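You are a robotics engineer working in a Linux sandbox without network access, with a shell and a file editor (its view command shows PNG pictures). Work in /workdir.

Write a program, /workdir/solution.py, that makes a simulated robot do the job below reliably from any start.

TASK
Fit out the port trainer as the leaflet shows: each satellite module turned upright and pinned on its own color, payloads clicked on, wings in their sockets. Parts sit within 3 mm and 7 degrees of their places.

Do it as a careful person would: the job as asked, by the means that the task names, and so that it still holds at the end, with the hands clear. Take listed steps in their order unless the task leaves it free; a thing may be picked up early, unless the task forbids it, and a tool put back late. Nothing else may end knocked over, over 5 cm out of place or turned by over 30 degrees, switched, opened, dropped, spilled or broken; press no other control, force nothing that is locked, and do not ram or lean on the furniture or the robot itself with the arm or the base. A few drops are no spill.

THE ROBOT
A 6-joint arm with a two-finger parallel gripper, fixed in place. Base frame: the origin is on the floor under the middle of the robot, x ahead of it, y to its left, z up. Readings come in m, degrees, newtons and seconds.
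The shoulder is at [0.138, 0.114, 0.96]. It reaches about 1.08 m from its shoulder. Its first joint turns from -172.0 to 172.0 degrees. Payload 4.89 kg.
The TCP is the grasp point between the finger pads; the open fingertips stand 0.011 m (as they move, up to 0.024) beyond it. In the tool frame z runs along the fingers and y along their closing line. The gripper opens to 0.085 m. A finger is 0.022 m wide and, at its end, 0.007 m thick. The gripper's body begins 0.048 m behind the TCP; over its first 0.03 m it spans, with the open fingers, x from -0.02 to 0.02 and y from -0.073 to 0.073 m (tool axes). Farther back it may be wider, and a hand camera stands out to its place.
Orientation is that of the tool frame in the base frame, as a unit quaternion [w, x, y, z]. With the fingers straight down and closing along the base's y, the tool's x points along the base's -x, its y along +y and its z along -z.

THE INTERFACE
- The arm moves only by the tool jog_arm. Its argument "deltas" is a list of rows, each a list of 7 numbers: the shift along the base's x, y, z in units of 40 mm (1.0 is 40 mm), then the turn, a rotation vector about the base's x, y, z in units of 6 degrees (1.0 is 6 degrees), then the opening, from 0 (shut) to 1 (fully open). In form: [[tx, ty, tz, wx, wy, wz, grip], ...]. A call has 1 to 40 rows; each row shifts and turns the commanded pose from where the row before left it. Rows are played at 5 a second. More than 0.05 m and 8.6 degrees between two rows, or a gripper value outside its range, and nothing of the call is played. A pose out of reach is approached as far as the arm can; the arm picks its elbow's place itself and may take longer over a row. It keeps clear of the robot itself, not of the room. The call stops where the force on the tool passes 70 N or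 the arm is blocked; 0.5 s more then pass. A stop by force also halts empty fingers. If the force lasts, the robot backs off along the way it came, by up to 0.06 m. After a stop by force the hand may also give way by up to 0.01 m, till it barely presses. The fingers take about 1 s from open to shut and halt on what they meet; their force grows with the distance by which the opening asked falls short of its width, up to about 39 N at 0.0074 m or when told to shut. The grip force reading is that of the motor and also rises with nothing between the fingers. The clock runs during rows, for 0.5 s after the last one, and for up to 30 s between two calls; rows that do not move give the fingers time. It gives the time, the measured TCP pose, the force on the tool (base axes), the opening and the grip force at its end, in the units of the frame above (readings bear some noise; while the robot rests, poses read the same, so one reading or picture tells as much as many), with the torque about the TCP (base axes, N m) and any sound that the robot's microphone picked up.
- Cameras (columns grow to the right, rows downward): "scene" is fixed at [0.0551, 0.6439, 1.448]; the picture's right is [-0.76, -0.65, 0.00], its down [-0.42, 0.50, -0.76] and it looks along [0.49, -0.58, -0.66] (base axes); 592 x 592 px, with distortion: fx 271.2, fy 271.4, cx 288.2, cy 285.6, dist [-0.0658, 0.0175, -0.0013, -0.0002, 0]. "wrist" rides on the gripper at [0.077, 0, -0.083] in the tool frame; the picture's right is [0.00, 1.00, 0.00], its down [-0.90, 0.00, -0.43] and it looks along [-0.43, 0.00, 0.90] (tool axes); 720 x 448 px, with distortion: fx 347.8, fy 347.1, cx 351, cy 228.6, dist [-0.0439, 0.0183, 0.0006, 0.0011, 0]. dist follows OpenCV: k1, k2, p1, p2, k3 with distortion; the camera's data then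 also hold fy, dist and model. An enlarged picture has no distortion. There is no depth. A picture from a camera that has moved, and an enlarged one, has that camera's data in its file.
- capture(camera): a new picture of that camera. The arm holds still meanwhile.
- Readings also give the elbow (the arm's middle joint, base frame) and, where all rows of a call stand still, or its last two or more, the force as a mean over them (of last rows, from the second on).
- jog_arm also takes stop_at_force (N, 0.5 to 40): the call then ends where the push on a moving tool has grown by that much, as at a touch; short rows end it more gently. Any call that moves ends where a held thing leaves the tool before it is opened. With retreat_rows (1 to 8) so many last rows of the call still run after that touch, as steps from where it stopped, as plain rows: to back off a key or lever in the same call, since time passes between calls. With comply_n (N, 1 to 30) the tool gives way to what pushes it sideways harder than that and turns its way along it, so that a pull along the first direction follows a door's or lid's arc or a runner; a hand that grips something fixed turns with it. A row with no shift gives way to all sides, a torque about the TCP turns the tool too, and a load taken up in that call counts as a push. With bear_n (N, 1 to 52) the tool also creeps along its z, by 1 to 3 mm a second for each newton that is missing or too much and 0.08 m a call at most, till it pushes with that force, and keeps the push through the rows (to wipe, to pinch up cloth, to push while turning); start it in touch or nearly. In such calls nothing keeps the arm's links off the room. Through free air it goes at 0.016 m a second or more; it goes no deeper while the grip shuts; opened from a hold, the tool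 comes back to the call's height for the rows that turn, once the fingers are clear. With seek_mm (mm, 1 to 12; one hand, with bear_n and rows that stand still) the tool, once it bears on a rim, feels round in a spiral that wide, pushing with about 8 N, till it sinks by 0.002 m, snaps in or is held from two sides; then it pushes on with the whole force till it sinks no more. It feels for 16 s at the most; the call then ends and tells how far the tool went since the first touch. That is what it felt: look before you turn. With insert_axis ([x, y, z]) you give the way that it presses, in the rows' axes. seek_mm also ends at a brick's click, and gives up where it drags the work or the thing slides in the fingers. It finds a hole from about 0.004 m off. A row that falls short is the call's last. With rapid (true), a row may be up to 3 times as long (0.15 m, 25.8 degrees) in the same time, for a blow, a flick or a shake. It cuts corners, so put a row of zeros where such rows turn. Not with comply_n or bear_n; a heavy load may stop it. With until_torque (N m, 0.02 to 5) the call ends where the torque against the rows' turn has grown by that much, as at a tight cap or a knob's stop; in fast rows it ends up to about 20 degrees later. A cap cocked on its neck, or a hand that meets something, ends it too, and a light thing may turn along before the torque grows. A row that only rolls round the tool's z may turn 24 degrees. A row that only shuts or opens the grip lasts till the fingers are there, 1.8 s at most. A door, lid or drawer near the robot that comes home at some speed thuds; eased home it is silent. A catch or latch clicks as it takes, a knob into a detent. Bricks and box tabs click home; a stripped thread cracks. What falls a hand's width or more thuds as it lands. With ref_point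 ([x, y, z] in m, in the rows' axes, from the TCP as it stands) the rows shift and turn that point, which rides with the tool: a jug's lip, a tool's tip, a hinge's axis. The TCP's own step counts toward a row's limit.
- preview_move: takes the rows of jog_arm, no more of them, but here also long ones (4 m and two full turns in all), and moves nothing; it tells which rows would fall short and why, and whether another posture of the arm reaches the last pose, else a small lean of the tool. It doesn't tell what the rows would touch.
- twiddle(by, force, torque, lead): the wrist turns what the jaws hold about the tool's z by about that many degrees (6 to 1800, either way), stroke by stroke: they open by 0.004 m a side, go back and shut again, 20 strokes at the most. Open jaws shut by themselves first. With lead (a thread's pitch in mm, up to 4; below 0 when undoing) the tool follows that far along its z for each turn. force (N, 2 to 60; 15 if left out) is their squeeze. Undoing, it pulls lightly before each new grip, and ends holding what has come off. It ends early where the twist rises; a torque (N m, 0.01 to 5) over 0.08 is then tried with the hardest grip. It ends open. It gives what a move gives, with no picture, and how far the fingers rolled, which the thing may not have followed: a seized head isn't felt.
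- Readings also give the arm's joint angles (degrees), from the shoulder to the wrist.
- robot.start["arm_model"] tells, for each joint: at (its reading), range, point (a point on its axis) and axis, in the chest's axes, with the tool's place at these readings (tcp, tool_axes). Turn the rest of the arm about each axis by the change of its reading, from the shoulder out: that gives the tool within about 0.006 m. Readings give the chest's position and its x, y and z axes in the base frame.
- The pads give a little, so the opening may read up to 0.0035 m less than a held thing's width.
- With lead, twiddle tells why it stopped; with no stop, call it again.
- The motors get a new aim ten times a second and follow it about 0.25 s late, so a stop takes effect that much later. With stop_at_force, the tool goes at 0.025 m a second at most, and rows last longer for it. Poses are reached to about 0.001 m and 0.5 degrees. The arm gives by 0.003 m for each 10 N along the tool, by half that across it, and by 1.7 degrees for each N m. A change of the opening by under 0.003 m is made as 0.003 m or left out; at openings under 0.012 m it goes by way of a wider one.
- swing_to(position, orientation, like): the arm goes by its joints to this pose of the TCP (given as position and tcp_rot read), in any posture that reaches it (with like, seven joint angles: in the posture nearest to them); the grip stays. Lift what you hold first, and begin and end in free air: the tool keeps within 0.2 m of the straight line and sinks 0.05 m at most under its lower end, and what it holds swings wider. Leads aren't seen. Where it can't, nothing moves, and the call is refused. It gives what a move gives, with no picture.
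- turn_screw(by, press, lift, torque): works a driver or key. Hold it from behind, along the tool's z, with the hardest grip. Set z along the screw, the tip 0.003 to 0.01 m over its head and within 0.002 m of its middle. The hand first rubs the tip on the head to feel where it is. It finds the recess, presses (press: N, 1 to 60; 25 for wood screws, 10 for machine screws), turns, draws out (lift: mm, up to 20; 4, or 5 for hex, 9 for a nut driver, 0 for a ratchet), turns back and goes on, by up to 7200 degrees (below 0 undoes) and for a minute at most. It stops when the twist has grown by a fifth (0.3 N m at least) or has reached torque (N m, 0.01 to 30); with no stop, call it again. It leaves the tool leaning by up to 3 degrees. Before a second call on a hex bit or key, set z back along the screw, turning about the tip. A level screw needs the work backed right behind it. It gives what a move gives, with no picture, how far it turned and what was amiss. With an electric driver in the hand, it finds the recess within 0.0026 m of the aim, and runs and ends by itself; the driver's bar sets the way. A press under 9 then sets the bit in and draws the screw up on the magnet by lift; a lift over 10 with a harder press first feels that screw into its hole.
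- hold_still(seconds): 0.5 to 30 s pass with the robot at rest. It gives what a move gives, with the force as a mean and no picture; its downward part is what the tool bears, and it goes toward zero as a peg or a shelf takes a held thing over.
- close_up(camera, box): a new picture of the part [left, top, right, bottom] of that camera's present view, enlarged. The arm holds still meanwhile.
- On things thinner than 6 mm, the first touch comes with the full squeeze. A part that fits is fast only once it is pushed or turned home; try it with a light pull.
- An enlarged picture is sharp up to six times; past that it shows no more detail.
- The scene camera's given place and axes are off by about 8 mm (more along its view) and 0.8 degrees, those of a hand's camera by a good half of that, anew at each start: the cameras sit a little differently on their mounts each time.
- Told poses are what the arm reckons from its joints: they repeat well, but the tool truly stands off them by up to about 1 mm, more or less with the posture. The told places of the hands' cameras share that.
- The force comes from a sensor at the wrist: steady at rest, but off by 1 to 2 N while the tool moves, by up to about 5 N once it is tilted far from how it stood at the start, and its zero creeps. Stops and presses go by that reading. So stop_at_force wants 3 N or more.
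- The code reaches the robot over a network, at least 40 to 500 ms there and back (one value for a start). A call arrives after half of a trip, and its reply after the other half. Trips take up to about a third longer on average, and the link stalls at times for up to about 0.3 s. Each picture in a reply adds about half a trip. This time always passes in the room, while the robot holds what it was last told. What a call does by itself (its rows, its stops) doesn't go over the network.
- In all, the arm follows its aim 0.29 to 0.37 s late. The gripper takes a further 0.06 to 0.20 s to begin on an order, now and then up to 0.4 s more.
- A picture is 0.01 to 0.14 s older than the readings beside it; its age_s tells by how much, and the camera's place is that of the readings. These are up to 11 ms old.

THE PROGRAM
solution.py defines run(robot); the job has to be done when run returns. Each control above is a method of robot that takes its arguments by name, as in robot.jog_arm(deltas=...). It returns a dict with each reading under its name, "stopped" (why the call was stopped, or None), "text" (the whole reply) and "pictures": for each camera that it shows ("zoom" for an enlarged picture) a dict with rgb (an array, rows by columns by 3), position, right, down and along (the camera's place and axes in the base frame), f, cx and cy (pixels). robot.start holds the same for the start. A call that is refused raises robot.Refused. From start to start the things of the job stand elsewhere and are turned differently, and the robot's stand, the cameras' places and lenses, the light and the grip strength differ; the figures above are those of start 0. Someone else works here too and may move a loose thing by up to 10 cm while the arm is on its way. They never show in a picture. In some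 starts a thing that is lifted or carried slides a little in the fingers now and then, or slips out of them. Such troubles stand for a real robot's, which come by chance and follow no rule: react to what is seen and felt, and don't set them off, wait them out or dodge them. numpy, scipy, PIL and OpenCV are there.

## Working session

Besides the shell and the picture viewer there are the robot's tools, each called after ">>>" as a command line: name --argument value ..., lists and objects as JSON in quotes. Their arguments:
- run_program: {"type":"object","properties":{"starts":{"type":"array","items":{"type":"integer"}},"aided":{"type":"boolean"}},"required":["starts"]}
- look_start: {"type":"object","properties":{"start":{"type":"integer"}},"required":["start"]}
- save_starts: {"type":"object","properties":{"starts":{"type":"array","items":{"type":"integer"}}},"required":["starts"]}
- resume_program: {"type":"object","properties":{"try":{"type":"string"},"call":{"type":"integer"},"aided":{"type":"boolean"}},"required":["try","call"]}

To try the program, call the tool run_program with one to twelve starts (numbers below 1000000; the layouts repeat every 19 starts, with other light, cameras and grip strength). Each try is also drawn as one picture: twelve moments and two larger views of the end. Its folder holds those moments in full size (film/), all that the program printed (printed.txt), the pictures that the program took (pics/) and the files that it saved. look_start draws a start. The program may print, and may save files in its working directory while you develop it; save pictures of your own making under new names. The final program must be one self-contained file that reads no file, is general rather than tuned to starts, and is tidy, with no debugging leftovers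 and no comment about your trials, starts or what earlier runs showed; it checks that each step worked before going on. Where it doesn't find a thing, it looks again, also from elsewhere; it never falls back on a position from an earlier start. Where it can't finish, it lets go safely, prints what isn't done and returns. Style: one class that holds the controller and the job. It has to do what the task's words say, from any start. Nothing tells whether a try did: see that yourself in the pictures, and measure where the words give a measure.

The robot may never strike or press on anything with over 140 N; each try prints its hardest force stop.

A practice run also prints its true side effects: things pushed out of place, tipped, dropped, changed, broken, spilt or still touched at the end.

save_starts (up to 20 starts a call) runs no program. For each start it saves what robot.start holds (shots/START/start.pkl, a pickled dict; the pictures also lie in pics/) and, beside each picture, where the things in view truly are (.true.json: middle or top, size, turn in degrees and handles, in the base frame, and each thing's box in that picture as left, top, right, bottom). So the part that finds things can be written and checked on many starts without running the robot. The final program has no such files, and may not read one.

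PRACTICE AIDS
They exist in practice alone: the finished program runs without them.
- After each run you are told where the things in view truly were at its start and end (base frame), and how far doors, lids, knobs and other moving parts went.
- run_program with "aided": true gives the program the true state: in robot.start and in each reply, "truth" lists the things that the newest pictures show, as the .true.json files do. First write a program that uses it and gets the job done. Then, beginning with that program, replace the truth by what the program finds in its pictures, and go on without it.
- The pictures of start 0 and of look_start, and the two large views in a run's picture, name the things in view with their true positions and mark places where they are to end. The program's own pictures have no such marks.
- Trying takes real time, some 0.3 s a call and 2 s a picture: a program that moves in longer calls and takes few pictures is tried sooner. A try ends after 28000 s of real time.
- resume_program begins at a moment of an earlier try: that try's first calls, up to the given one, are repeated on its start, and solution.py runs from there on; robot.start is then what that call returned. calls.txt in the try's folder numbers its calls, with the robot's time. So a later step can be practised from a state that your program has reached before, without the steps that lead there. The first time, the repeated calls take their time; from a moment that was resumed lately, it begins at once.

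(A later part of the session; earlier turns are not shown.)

>>> run_program --starts '[35,38,21,14,6,11]' --aided true

```text
start 35: the program ran to its end; ended at 37 s after 18 calls; force stops 0; side effects: none; picture: runs/006_start35/film.png
truly, at the start (base frame, m): blue satellite module middle [0.574, 0.651, 0.757], turned -80.0 degrees; lock pin middle [0.61, -0.016, 0.761], turned -90.0 degrees; purple satellite module middle [0.782, 0.421, 0.757], turned 93.0 degrees; lock pin middle [0.61, -0.052, 0.761], turned -90.0 degrees; gold satellite module middle [0.609, 0.446, 0.757], turned -99.0 degrees; lock pin middle [0.61, -0.088, 0.761], turned -90.0 degrees; green satellite module middle [0.839, 0.613, 0.757], turned 86.0 degrees; lock pin middle [0.61, -0.124, 0.761], turned -90.0 degrees; solar wing middle [0.8, -0.018, 0.81], turned -90.0 degrees; solar wing middle [0.8, -0.102, 0.81], turned -90.0 degrees; dish antenna middle [0.697, -0.22, 0.762], turned -26.0 degrees; model thruster middle [0.9, 0.176, 0.761], turned 131.0 degrees; model telescope middle [0.828, -0.163, 0.768], turned -156.0 degrees
truly, at the end (base frame, m): blue satellite module middle [0.574, 0.651, 0.757], turned -80.0 degrees; lock pin middle [0.61, -0.016, 0.761], turned -90.0 degrees; purple satellite module middle [0.782, 0.421, 0.757], turned 93.0 degrees; lock pin middle [0.61, -0.052, 0.761], turned -90.0 degrees; gold satellite module middle [0.609, 0.446, 0.757], turned -99.0 degrees; lock pin middle [0.61, -0.088, 0.761], turned -90.0 degrees; green satellite module middle [0.839, 0.613, 0.757], turned 86.0 degrees; lock pin middle [0.61, -0.124, 0.761], turned -90.0 degrees; solar wing middle [0.8, -0.018, 0.81], turned -90.0 degrees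; solar wing middle [0.8, -0.102, 0.81], turned -90.0 degrees; dish antenna middle [0.697, -0.22, 0.762], turned -26.0 degrees; model thruster middle [0.9, 0.176, 0.761], turned 131.0 degrees; model telescope middle [0.828, -0.163, 0.768], turned -156.0 degrees; second window handle middle [0.456, -0.479, 1.027], turned to 0.0 degrees (shut 0.0, open 90.0)
truly, parts that move: second window handle turns from 0 (shut) to 90 (open) degrees: 0 at the start, 0 to 0 on the way, 0 at the end
0.7365900492842336 [[  1.           0.           0.         756.68836049]
 [  0.           1.           0.         247.17775412]
 [  0.           0.           1.         740.        ]
 [  0.           0.           0.           1.        ]]
[10.31341416 21.62194995 76.92015264 98.54210259 90.         10.31341416]
[ 19.092446    45.15077391  57.35724249  97.4991619  104.15712896
 109.71481921]
[ 11.92942622  25.58683981 107.34644351 157.45749972  95.01163449
  10.83952249]
[ -1.86312081  32.85341431  79.65343883 112.00773202  75.00811588
 -91.9287958 ]
[ 8.31486613 46.10688858 50.45033998 81.70790331 87.85499912  8.03530812]
None
[27.78032273 40.75873649 48.50160251 89.260339   90.         27.78032273]
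[-10.92035555  16.43383111  85.4396222  101.87345331  90.
 -10.92035555]
[-27.66387071  19.62984693  81.14983037 100.7796773   90.
 -27.66387071]

start 38: the program ran to its end; ended at 40 s after 18 calls; force stops 0; side effects: none; picture: runs/006_start38/film.png
truly, at the start (base frame, m): blue satellite module middle [0.603, 0.513, 0.757], turned -100.0 degrees; lock pin middle [0.61, -0.166, 0.761], turned -90.0 degrees; purple satellite module middle [0.774, 0.316, 0.757], turned 51.0 degrees; lock pin middle [0.61, -0.202, 0.761], turned -90.0 degrees; gold satellite module middle [0.63, 0.321, 0.757], turned -144.0 degrees; lock pin middle [0.61, -0.238, 0.761], turned -90.0 degrees; green satellite module middle [0.846, 0.464, 0.757], turned 124.0 degrees; lock pin middle [0.61, -0.274, 0.761], turned -90.0 degrees; solar wing middle [0.8, -0.168, 0.81], turned -90.0 degrees; solar wing middle [0.8, -0.252, 0.81], turned -90.0 degrees; dish antenna middle [0.856, -0.066, 0.762], turned -168.0 degrees; model thruster middle [0.581, -0.336, 0.761], turned -173.0 degrees; model telescope middle [0.617, -0.074, 0.768], turned -164.0 degrees
truly, at the end (base frame, m): blue satellite module middle [0.603, 0.513, 0.757], turned -100.0 degrees; lock pin middle [0.61, -0.166, 0.761], turned -90.0 degrees; purple satellite module middle [0.774, 0.316, 0.757], turned 51.0 degrees; lock pin middle [0.61, -0.202, 0.761], turned -90.0 degrees; gold satellite module middle [0.63, 0.321, 0.757], turned -144.0 degrees; lock pin middle [0.61, -0.238, 0.761], turned -90.0 degrees; green satellite module middle [0.846, 0.464, 0.757], turned 124.0 degrees; lock pin middle [0.61, -0.274, 0.761], turned -90.0 degrees; solar wing middle [0.8, -0.168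, 0.81], turned -90.0 degrees; solar wing middle [0.8, -0.252, 0.81], turned -90.0 degrees; dish antenna middle [0.856, -0.066, 0.762], turned -168.0 degrees; model thruster middle [0.581, -0.336, 0.761], turned -173.0 degrees; model telescope middle [0.617, -0.074, 0.768], turned -164.0 degrees
truly, parts that move: second window handle turns from 0 (shut) to 90 (open) degrees: 0 at the start, 0 to 0 on the way, 0 at the end
0.6490388778668137 [[  1.           0.           0.         730.18421604]
 [  0.           1.           0.         100.64858913]
 [  0.           0.           1.         740.        ]
 [  0.           0.           0.           1.        ]]
[ -3.29385936  12.56194902  88.90896604 101.47091506  90.
  -3.29385936]
[  8.56253891  33.36590285  78.32195404 109.4032736  104.82894984
  98.85988012]
[ -3.88864147  17.99052053 119.41663056 162.356606    88.35762557
  -3.52527213]
[ -14.51755566   28.18879665   86.18790998  110.5340012    75.48963269
 -105.00694331]
[-2.59766544 36.82368707 66.46166554 88.30007266 90.6721104  -2.50926726]
[33.3953899  46.15694942 39.07381672 85.23076613 90.         33.3953899 ]
[17.79234214 24.61929766 74.09375762 98.71305527 90.         17.79234214]
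[-25.10944221  14.70552583  87.68234341 102.38786925  90.
 -25.10944221]
[-39.84681562  23.8529454   75.20531994  99.05826534  90.
 -39.84681562]

start 21: the program ran to its end; ended at 37 s after 18 calls; force stops 0; side effects: none; picture: runs/006_start21/film.png
truly, at the start (base frame, m): blue satellite module middle [0.606, 0.409, 0.757], turned -86.0 degrees; lock pin middle [0.61, -0.216, 0.761], turned -90.0 degrees; purple satellite module middle [0.723, 0.273, 0.757], turned 74.0 degrees; lock pin middle [0.61, -0.252, 0.761], turned -90.0 degrees; gold satellite module middle [0.578, 0.255, 0.757], turned -119.0 degrees; lock pin middle [0.61, -0.288, 0.761], turned -90.0 degrees; green satellite module middle [0.803, 0.378, 0.757], turned 112.0 degrees; lock pin middle [0.61, -0.324, 0.761], turned -90.0 degrees; solar wing middle [0.8, -0.218, 0.81], turned -90.0 degrees; solar wing middle [0.8, -0.302, 0.81], turned -90.0 degrees; dish antenna middle [0.671, -0.464, 0.762], turned 146.0 degrees; model thruster middle [0.893, -0.094, 0.761], turned -38.0 degrees; model telescope middle [0.837, -0.141, 0.768], turned 94.0 degrees; second window handle middle [0.456, -0.679, 1.027], turned to 0.0 degrees (shut 0.0, open 90.0)
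truly, at the end (base frame, m): blue satellite module middle [0.606, 0.409, 0.757], turned -86.0 degrees; lock pin middle [0.61, -0.216, 0.761], turned -90.0 degrees; purple satellite module middle [0.723, 0.273, 0.757], turned 74.0 degrees; lock pin middle [0.61, -0.252, 0.761], turned -90.0 degrees; gold satellite module middle [0.578, 0.255, 0.757], turned -119.0 degrees; lock pin middle [0.61, -0.288, 0.761], turned -90.0 degrees; green satellite module middle [0.803, 0.378, 0.757], turned 112.0 degrees; lock pin middle [0.61, -0.324, 0.761], turned -90.0 degrees; solar wing middle [0.8, -0.218, 0.81], turned -90.0 degrees; solar wing middle [0.8, -0.302, 0.81], turned -90.0 degrees; dish antenna middle [0.671, -0.464, 0.762], turned 146.0 degrees; model thruster middle [0.893, -0.094, 0.761], turned -38.0 degrees; model telescope middle [0.837, -0.141, 0.768], turned 94.0 degrees; second window handle middle [0.456, -0.679, 1.027], turned to 0.0 degrees (shut 0.0, open 90.0)
truly, parts that move: second window handle turns from 0 (shut) to 90 (open) degrees: 0 at the start, 0 to 0 on the way, 0 at the end
0.6838981588243629 [[  1.           0.           0.         759.16299599]
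 [  0.           1.           0.          49.78049496]
 [  0.           0.           1.         740.        ]
 [  0.           0.           0.           1.        ]]
[ -7.95068135  15.60351289  85.04991608 100.65342897  90.
  -7.95068135]
[  4.18760789  35.12722347  75.72588506 109.73218412 104.95901764
  94.33477719]
[ -9.3185399   20.219959   115.95070778 160.88037771  86.07608712
  -8.45873238]
[ -17.97739381   32.37275821   79.27459945  106.91973774   75.74823936
 -108.568749  ]
[-6.32568217 40.38115808 60.4619342  85.93033672 91.63410457 -6.11179953]
[29.15761304 43.79470082 43.2503478  87.04504862 90.         29.15761304]
[12.9112667  25.04523615 73.4716692  98.51690535 90.         12.9112667 ]
[-28.15295194  20.23463658  80.31757689 100.55221347  90.
 -28.15295194]
[-41.49521106  31.17081439  64.19516196  95.36597635  90.
 -41.49521106]

start 14: the program ran to its end; ended at 42 s after 18 calls; force stops 0; side effects: none; picture: runs/006_start14/film.png
truly, at the start (base frame, m): blue satellite module middle [0.695, 0.419, 0.757], turned -61.0 degrees; lock pin middle [0.71, -0.216, 0.761], turned -90.0 degrees; purple satellite module middle [0.91, 0.307, 0.757], turned 89.0 degrees; lock pin middle [0.71, -0.252, 0.761], turned -90.0 degrees; gold satellite module middle [0.736, 0.266, 0.757], turned -146.0 degrees; lock pin middle [0.71, -0.288, 0.761], turned -90.0 degrees; green satellite module middle [0.899, 0.465, 0.757], turned 136.0 degrees; lock pin middle [0.71, -0.324, 0.761], turned -90.0 degrees; solar wing middle [0.9, -0.218, 0.81], turned -90.0 degrees; solar wing middle [0.9, -0.302, 0.81], turned -90.0 degrees; dish antenna middle [1.078, -0.292, 0.762], turned 111.0 degrees; model thruster middle [1.018, -0.153, 0.761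], turned -39.0 degrees; model telescope middle [0.64, -0.281, 0.768], turned 127.0 degrees; second window handle middle [0.556, -0.679, 1.027], turned to 0.0 degrees (shut 0.0, open 90.0)
truly, at the end (base frame, m): blue satellite module middle [0.695, 0.419, 0.757], turned -61.0 degrees; lock pin middle [0.71, -0.216, 0.761], turned -90.0 degrees; purple satellite module middle [0.91, 0.307, 0.757], turned 89.0 degrees; lock pin middle [0.71, -0.252, 0.761], turned -90.0 degrees; gold satellite module middle [0.736, 0.266, 0.757], turned -146.0 degrees; lock pin middle [0.71, -0.288, 0.761], turned -90.0 degrees; green satellite module middle [0.899, 0.465, 0.757], turned 136.0 degrees; lock pin middle [0.71, -0.324, 0.761], turned -90.0 degrees; solar wing middle [0.9, -0.218, 0.81], turned -90.0 degrees; solar wing middle [0.9, -0.302, 0.81], turned -90.0 degrees; dish antenna middle [1.078, -0.292, 0.762], turned 111.0 degrees; model thruster middle [1.018, -0.153, 0.761], turned -39.0 degrees; model telescope middle [0.64, -0.281, 0.768], turned 127.0 degrees; second window handle middle [0.556, -0.679, 1.027], turned to 0.0 degrees (shut 0.0, open 90.0)
truly, parts that move: second window handle turns from 0 (shut) to 90 (open) degrees: 0 at the start, 0 to 0 on the way, 0 at the end
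0.6459773807627506 [[  1.           0.           0.         842.51935518]
 [  0.           1.           0.          51.43698856]
 [  0.           0.           1.         740.        ]
 [  0.           0.           0.           1.        ]]
[-6.84625376 27.27086123 68.7169953  95.98785653 90.         -6.84625376]
[  3.86748024  46.87403155  55.29396519 101.13260801 104.96504127
  94.00347406]
[ -7.85655093  29.10044367 101.56963337 155.46373799  86.68822967
  -7.12841011]
[ -15.95375301   43.94156668   59.71858728   99.44798865   75.59050855
 -106.4864638 ]
[-5.58742182 56.17062471 31.86647339 73.10517569 91.44399302 -5.39817935]
None
[11.60795426 36.79996219 55.14844006 91.94840225 90.         11.60795426]
[-24.85990044  31.72378027  63.32812364  95.05190391  90.
 -24.85990044]
[-37.33563125  43.35905359  44.01196577  87.37101936  90.
 -37.33563125]

start 6: the program ran to its end; ended at 34 s after 18 calls; force stops 0; side effects: none; picture: runs/006_start6/film.png
truly, at the start (base frame, m): blue satellite module middle [0.496, 0.039, 0.757], turned -104.0 degrees; lock pin middle [0.51, -0.616, 0.761], turned -90.0 degrees; purple satellite module middle [0.681, -0.149, 0.757], turned 103.0 degrees; lock pin middle [0.51, -0.652, 0.761], turned -90.0 degrees; gold satellite module middle [0.533, -0.11, 0.757], turned -148.0 degrees; lock pin middle [0.51, -0.688, 0.761], turned -90.0 degrees; green satellite module middle [0.633, 0.065, 0.757], turned 116.0 degrees; lock pin middle [0.51, -0.724, 0.761], turned -90.0 degrees; solar wing middle [0.7, -0.618, 0.81], turned -90.0 degrees; solar wing middle [0.7, -0.702, 0.81], turned -90.0 degrees; dish antenna middle [0.856, -0.646, 0.762], turned -40.0 degrees; model thruster middle [0.754, -0.497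, 0.761], turned -115.0 degrees; model telescope middle [0.529, -0.423, 0.768], turned 139.0 degrees
truly, at the end (base frame, m): lock pin middle [0.51, -0.616, 0.761], turned -90.0 degrees; lock pin middle [0.51, -0.652, 0.761], turned -90.0 degrees; lock pin middle [0.51, -0.688, 0.761], turned -90.0 degrees; lock pin middle [0.51, -0.724, 0.761], turned -90.0 degrees; solar wing middle [0.7, -0.618, 0.81], turned -90.0 degrees; solar wing middle [0.7, -0.702, 0.81], turned -90.0 degrees; dish antenna middle [0.856, -0.646, 0.762], turned -40.0 degrees; model thruster middle [0.754, -0.497, 0.761], turned -115.0 degrees; model telescope middle [0.529, -0.423, 0.768], turned 139.0 degrees
0.763317141712367 [[   1.            0.            0.          651.39816697]
 [   0.            1.            0.         -341.69170974]
 [   0.            0.            1.          740.        ]
 [   0.            0.            0.            1.        ]]
[-46.80878831  14.92619666  85.9240228  100.85021946  90.
 -46.80878831]
[-31.55365049  24.04311395  95.94217145 127.96708601 102.74150294
  57.55374673]
[-53.77547593  19.35665757 114.12081222 148.88381189  70.06649799
 -51.05222122]
[ -49.06959453   39.69075293   65.25487436   93.50148762   80.23757737
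 -140.05016141]
[-37.7888624   36.48974264  67.79190584  92.32568874  99.1251955
 -36.83130867]
[ -2.88595724   3.66060779 100.68858176 104.34918955  90.
  -2.88595724]
[-27.06959347   3.75810903 100.58402151 104.34213054  90.
 -27.06959347]
[-58.14343783  38.46835356  52.37523188  90.84358544  90.
 -58.14343783]
None

start 11: the program ran to its end; ended at 33 s after 18 calls; force stops 0; side effects: none; picture: runs/006_start11/film.png
truly, at the start (base frame, m): blue satellite module middle [0.714, 0.519, 0.757], turned -48.0 degrees; lock pin middle [0.71, -0.116, 0.761], turned -90.0 degrees; purple satellite module middle [0.887, 0.37, 0.757], turned 113.0 degrees; lock pin middle [0.71, -0.152, 0.761], turned -90.0 degrees; gold satellite module middle [0.73, 0.343, 0.757], turned -94.0 degrees; lock pin middle [0.71, -0.188, 0.761], turned -90.0 degrees; green satellite module middle [0.915, 0.58, 0.757], turned 65.0 degrees; lock pin middle [0.71, -0.224, 0.761], turned -90.0 degrees; solar wing middle [0.9, -0.118, 0.81], turned -90.0 degrees; solar wing middle [0.9, -0.202, 0.81], turned -90.0 degrees; dish antenna middle [0.887, -0.03, 0.762], turned -20.0 degrees; model thruster middle [0.82, -0.318, 0.761], turned -168.0 degrees; model telescope middle [0.665, 0.084, 0.768], turned -70.0 degrees
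truly, at the end (base frame, m): lock pin middle [0.71, -0.116, 0.761], turned -90.0 degrees; lock pin middle [0.71, -0.152, 0.761], turned -90.0 degrees; gold satellite module middle [0.73, 0.343, 0.757], turned -94.0 degrees; lock pin middle [0.71, -0.188, 0.761], turned -90.0 degrees; lock pin middle [0.71, -0.224, 0.761], turned -90.0 degrees; solar wing middle [0.9, -0.118, 0.81], turned -90.0 degrees; solar wing middle [0.9, -0.202, 0.81], turned -90.0 degrees; dish antenna middle [0.887, -0.03, 0.762], turned -20.0 degrees; model thruster middle [0.82, -0.318, 0.761], turned -168.0 degrees; model telescope middle [0.665, 0.084, 0.768], turned -70.0 degrees; second window handle middle [0.556, -0.579, 1.027], turned to 0.0 degrees (shut 0.0, open 90.0)
truly, parts that move: second window handle turns from 0 (shut) to 90 (open) degrees: 0 at the start, 0 to 0 on the way, 0 at the end
0.6820274705258506 [[  1.           0.           0.         832.51035664]
 [  0.           1.           0.         132.26489691]
 [  0.           0.           1.         740.        ]
 [  0.           0.           0.           1.        ]]
[-0.14502203 27.37828749 68.55581518 95.93410267 90.         -0.14502203]
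[  9.70302864  48.99405297  51.03224109  97.4405418  104.78048992
 100.03846754]
[-1.66430269e-01  2.93895832e+01  1.01141642e+02  1.55531133e+02
  8.99296636e+01 -1.50837125e-01]
[ -10.24890308   41.83455218   63.82283269  102.92788781   75.24482122
 -100.60238302]
[-0.11830176 55.8665993  32.42718687 73.2938167  90.03061873 -0.11427074]
None
[17.70593696 41.11640393 47.8898205  89.00622443 90.         17.70593696]
[-19.03551446  27.92827872  69.18162092  97.10989964  90.
 -19.03551446]
[-32.78831438  35.66252412  57.01533807  92.67786219  90.
 -32.78831438]
```

```bash
cd /workdir; ls -lt --time-style=full-iso runs/*/printed.txt; ls runs/*_start35 runs/*_start35/pics
```

```text
-rw-r--r-- 1 agent agent  930 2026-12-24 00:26:04.079680792 +0000 runs/006_start21/printed.txt
-rw-r--r-- 1 agent agent  930 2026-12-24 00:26:01.867680891 +0000 runs/006_start38/printed.txt
-rw-r--r-- 1 agent agent  862 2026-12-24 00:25:31.503682255 +0000 runs/006_start14/printed.txt
-rw-r--r-- 1 agent agent  881 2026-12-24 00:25:28.587682386 +0000 runs/006_start6/printed.txt
-rw-r--r-- 1 agent agent  856 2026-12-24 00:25:27.007682457 +0000 runs/006_start35/printed.txt
-rw-r--r-- 1 agent agent  880 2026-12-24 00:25:26.535682478 +0000 runs/006_start11/printed.txt
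-rw-r--r-- 1 agent agent 5485 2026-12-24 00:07:30.434490246 +0000 runs/004_start0/printed.txt
-rw-r--r-- 1 agent agent 6191 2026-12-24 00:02:10.751745161 +0000 runs/003_start0/printed.txt
runs/006_start35:
calls.txt
film
film.png
pics
printed.txt
solution.py
tools.pkl

runs/006_start35/pics:
000_scene.json
000_scene.png
000_wrist.json
000_wrist.png
003_wrist.json
003_wrist.png
005_wrist.json
005_wrist.png
008_wrist.json
008_wrist.png
010_wrist.json
010_wrist.png
013_wrist.json
013_wrist.png
015_wrist.json
015_wrist.png
018_wrist.json
018_wrist.png
020_wrist.json
020_wrist.png
023_wrist.json
023_wrist.png
```

```bash
cd /workdir && ls && wc -l src/*.py dev/*.py && cat src/a_geom.py src/b_models.py
```

```text
dev
pics
runs
shots
solution.py
src
start0
  183 src/a_geom.py
   90 src/b_models.py
  267 src/c_vision.py
   67 src/d_arm.py
   64 src/e_job.py
   28 dev/base.py
   75 dev/lib.py
   13 dev/mont.py
   12 dev/tri.py
  799 total
from functools import lru_cache
from itertools import product
from types import SimpleNamespace as Record

import cv2
import numpy as np
from scipy.ndimage import gaussian_filter1d
from scipy.spatial import ConvexHull
from scipy.spatial.transform import Rotation

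X, Y, Z = np.eye(3)


# ---------------------------------------------------------------- poses

def shift(*xyz):
    pose = np.eye(4)
    pose[:3, 3] = np.ravel(xyz)
    return pose


def turn(axis, degrees):
    pose = np.eye(4)
    pose[:3, :3] = cv2.Rodrigues(np.radians(np.asarray(axis, float) * degrees))[0]
    return pose


def frame(x, z, origin=(0, 0, 0)):
    """The pose with this z axis whose x axis is nearest to x."""
    z = unit(z)
    x = unit(x - z * (x @ z))
    pose = shift(origin)
    pose[:3, :3] = np.column_stack([x, np.cross(z, x), z])
    return pose


def unit(v):
    return v / np.maximum(np.linalg.norm(v, axis=-1, keepdims=True), 1e-12)


def inverse(pose):
    out = np.eye(4)
    out[:3, :3] = pose[:3, :3].T
    out[:3, 3] = -pose[:3, 3] @ pose[:3, :3]
    return out


def carry(pose, points):
    return np.asarray(points) @ pose[:3, :3].T + pose[:3, 3]


def nudged(pose, twist):
    """The pose shifted by twist[:3] and turned about its own origin by twist[3:]."""
    out = turn(twist[3:], 1) @ pose
    out[:3, 3] = pose[:3, 3] + twist[:3]
    return out


def twist_to(start, goal):
    spin = Rotation.from_matrix(goal[:3, :3] @ start[:3, :3].T).as_rotvec(degrees=True)
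    return np.concatenate([goal[:3, 3] - start[:3, 3], spin])


def angle(a, b):
    return np.degrees(np.arccos(np.clip(unit(a) @ unit(b), -1, 1)))


def heading(v):
    return np.degrees(np.arctan2(v[1], v[0]))


# ---------------------------------------------------------------- shapes, built of convex solids

def solid(points, paint, pose=None, face=None):
    """The hull of the points. With face, only the outline of the side that looks that way counts."""
    points = np.asarray(points, float)
    if pose is not None:
        points = carry(pose, points)
        face = None if face is None else pose[:3, :3] @ face
    hull = ConvexHull(points)
    normals = hull.equations[:, :3]
    edges = []
    for i, (corners, neighbours) in enumerate(zip(hull.simplices, hull.neighbors)):
        for k, j in enumerate(neighbours):
            wanted = face is None or max(normals[i] @ face, normals[j] @ face) > 0.99
            if i < j and wanted and normals[i] @ normals[j] < 0.9999:
                edges.append((points[corners[k - 1]], points[corners[k - 2]], normals[i], normals[j]))
    planes = hull.equations[np.unique(hull.equations.round(4) + 0.0, axis=0, return_index=True)[1]]
    corners = points[hull.vertices]
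    middle = (corners.min(0) + corners.max(0)) / 2
    return Record(paint=paint, planes=planes, edges=edges, corners=corners, middle=middle,
                  radius=np.linalg.norm(corners - middle, axis=1).max(),
                  triangles=points[hull.simplices], normals=normals)


def span(size):
    return (-size / 2, size / 2) if np.isscalar(size) else size


def box(x, y, z, paint, pose=None, face=None):
    """Each of x, y and z is a pair of bounds, or a size about zero."""
    return solid(list(product(span(x), span(y), span(z))), paint, pose, face)


def rounded_box(x, y, z, radius, paint):
    arc = [(np.cos(a), np.sin(a)) for a in np.radians([0, 22.5, 45, 67.5, 90])]
    ball = radius * np.array([np.roll([c, s, 0], k) for c, s in arc for k in range(3)])
    bounds = np.array([span(x), span(y), span(z)])
    core = np.ptp(bounds, axis=1) / 2 - radius
    return solid(np.vstack([bounds.mean(1) + signs * (core + ball) for signs in product((-1, 1), repeat=3)]), paint)


def lathe(profile, paint, pose=None, sides=24, face=None):
    """A body of revolution about z; the profile lists (radius, z)."""
    angles = np.arange(sides) * 2 * np.pi / sides
    return solid([(r * np.cos(a), r * np.sin(a), z) for r, z in profile for a in angles], paint, pose, face)


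def disc(radius, z, paint, pose=None, sides=24, way=1):
    return lathe([(radius, z), (radius, z + 0.05 * way)], paint, pose, sides, Z * way)


def shape(solids, pitch=1.5, grain=2.5):
    """Solids with samples along their edges (every pitch) and over their skin (every grain)."""
    rows, paints = [], []
    for s in solids:
        for a, b, left, right in s.edges:
            length = np.linalg.norm(b - a)
            count = max(round(length / pitch), int(length > 0.5))
            rows += [(a + (b - a) * (k + 0.5) / count, (b - a) / length, left, right) for k in range(count)]
            paints += [s.paint] * count
    at, along, left, right = np.array(rows).transpose(1, 0, 2)
    edges = Record(at=at, along=along, left=left, right=right, paint=np.array(paints),
                   crease=(left * right).sum(1) < 0.75)
    skin = []
    for s in solids:
        sides = s.triangles[:, 1:] - s.triangles[:, :1]
        area = np.cumsum(np.linalg.norm(np.cross(sides[:, 0], sides[:, 1]), axis=1)) / 2
        marks = np.arange(grain ** 2 / 2, area[-1], grain ** 2)
        which = np.searchsorted(area, marks)
        uv = np.arange(1, len(marks) + 1)[:, None] * [0.7548777, 0.5698403] % 1
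        uv = np.where(uv.sum(1, keepdims=True) > 1, 1 - uv, uv)
        spots = s.triangles[which, 0] + np.einsum("nk,nkd->nd", uv, sides[which])
        outside = gap_to(solids, spots + 0.03 * s.normals[which]) > 0
        skin += [(p, n, s.paint) for p, n in zip(spots[outside], s.normals[which][outside])]
    spots, normals, paints = map(np.array, zip(*skin))
    corners = np.vstack([s.corners for s in solids])
    middle = (corners.min(0) + corners.max(0)) / 2
    return Record(solids=solids, edges=edges, skin=Record(at=spots, normal=normals, paint=paints),
                  corners=corners[ConvexHull(corners).vertices], middle=middle, grain=grain,
                  radius=np.linalg.norm(corners - middle, axis=1).max())


def gap_to(solids, points):
    """A lower bound on each point's distance from the solids; below zero inside them."""
    gap = np.full(len(points), np.inf)
    for s in solids:
        gap = np.minimum(gap, (points @ s.planes[:, :3].T + s.planes[:, 3]).max(1))
    return gap


def hidden(bodies, eye, points, slack=0.3):
    """Which points the bodies, given as (shape, pose), hide from the eye."""
    blocked = np.zeros(len(points), bool)
    for form, pose in bodies:
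        back = inverse(pose)
        start = carry(back, eye)
        rays = carry(back, points) - start
        reach = np.linalg.norm(rays, axis=1)
        rays = rays / reach[:, None]
        for s in [form] + form.solids:
            to_middle = s.middle - start
            near = np.flatnonzero(~blocked & (to_middle @ to_middle - (rays @ to_middle) ** 2 < s.radius ** 2))
            if s is form and not len(near):
                break
            if s is form or not len(near):
                continue
            slope = rays[near] @ s.planes[:, :3].T
            crossing = -(s.planes[:, :3] @ start + s.planes[:, 3] + 0.01) / np.where(abs(slope) < 1e-9, 1e-9, slope)
            enters = np.where(slope < -1e-9, crossing, 0).max(1)
            leaves = np.where(slope < -1e-9, np.inf, crossing).min(1)
            blocked[near] = (enters < leaves) & (enters < reach[near] - slack)
    return blocked


# ---------------------------------------------------------------- the kit

DECK = 55
PORT_TOP = 73
PORT_RADIUS = 88
PORT_FACE = 22
PIN_HEIGHT = 65
PORTS = {"green": -90, "blue": 90, "gold": -150, "purple": 150}
SOCKET_RADIUS = 85
SOCKET_TOP = 69
SOCKETS = (30, -30)


def station(azimuth, radius, height):
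    """A place on the trainer, with x pointing outward."""
    return turn(Z, azimuth) @ shift(radius, 0, height)


def trainer_shape():
    solids = [lathe([(134.6, 0), (134.6, DECK)], "white", sides=6), lathe([(142.7, 0), (142.7, 4)], "white", sides=6),
              disc(50.2, DECK + 0.3, "white", sides=6)]
    for colour, azimuth in PORTS.items():
        place = station(azimuth, PORT_RADIUS, 0)
        solids += [box(43.6, 47.6, (DECK, PORT_TOP - 0.2), colour, place),
                   box(43.6, 61.7, (DECK, DECK + 3), colour, place),
                   box(19.2, 15.3, (PORT_TOP - 0.2, PORT_TOP - 0.15), "any", place, Z)]
        solids += [disc(3, 21.8 * way, "any", place @ shift(0, 0, PIN_HEIGHT) @ turn(Y, 90), way=way)
                   for way in (-1, 1)]
    for azimuth in SOCKETS:
        place = station(azimuth, SOCKET_RADIUS, 0)
        solids += [box(21.5, 28.5, (DECK, SOCKET_TOP), "black", place),
                   box(10, 17, (SOCKET_TOP, SOCKET_TOP + 0.05), "black", place, Z)]
    return shape(solids, 2.0, 6.0)


def module_shape(colour):
    """Origin at the middle of the body, z towards the stud, x along the hole in the tang."""
    tang = list(product((-9, 9), (-7, 7), (-39.5, -25))) + list(product((-7.5, 7.5), (-5.5, 5.5), [-41]))
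    solids = [rounded_box(34, 50, 50, 3, "white"), solid(tang, "brass"),
              lathe([(4.9, 25), (4.9, 31.8), (3.7, 33)], "brass")]
    for way in (-1, 1):
        solids += [box((17 * way, 17.3 * way), 38.1, 38.1, colour, face=X * way),
                   box(18.4, (25 * way, 25.3 * way), 32.1, "brass", face=Y * way),
                   disc(3.3, 9 * way, "any", shift(0, 0, -33) @ turn(Y, 90), way=way)]
    return shape(solids, grain=3.0)


def pin_shape():
    """Origin at the middle of the head, z towards the tip."""
    return shape([lathe([(7.95, -7.8), (7.95, 7.8)], "red"), lathe([(2.45, 7.8), (2.45, 46), (1, 51)], "steel")], 1.0, 1.5)


def telescope_shape():
    return shape([lathe([(12, 0), (12, 14)], "green"), lathe([(13, 14), (13, 18)], "green"),
                  lathe([(11.5, 18), (11.5, 56)], "white"), disc(9.5, 56, "black"), disc(5.5, 0, "any", way=-1)], grain=2.0)


def thruster_shape():
    return shape([lathe([(12, 0), (12, 14)], "gold"), lathe([(6, 14), (17, 42)], "black"), disc(15.2, 42, "black"),
                  disc(5.5, 0, "any", way=-1)], grain=2.0)


def dish_shape():
    return shape([lathe([(12, 0), (12, 14)], "navy"), lathe([(6, 14), (6, 22)], "steel"),
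                  lathe([(6, 22), (25, 31.5), (24, 33)], "white"), lathe([(1.5, 33), (1.5, 40)], "brass"),
                  lathe([(3, 40), (3, 44)], "brass"), disc(5.5, 0, "any", way=-1)], grain=2.0)


def wing_shape():
    """Origin at the end of the tang, z up the wing, x through its faces."""
    solids = [box(3.9, 49.9, (28, 127.8), "gold"), box(13.8, 23.6, (12, 28), "steel"), box(9, 16, (0, 12), "steel")]
    for way, column, row in product((-1, 1), (-1, 1), range(4)):
        low = 31.9 + 23.5 * row
        solids.append(box((1.9 * way, 2.1 * way), (0.8 * column, 22.4 * column), (low, low + 21.5), "navy", face=X * way))
    return shape(solids, 2.0, 3.0)


def leaflet_shape():
    return shape([solid([(x, y, z) for y in (-210, 210) for x, z in ((-96, 2), (90, 265), (96, 2))], "white")], 5.0, 14.0)


def resting(form, attitudes, step):
    """Each attitude at every step of heading, set down on the plane z = 0."""
    poses = []
    for attitude, headings in attitudes:
        lowered = shift(0, 0, -carry(attitude, form.corners)[:, 2].min()) @ attitude
        poses += [turn(Z, yaw) @ lowered for yaw in range(0, headings, step)]
    return poses
```

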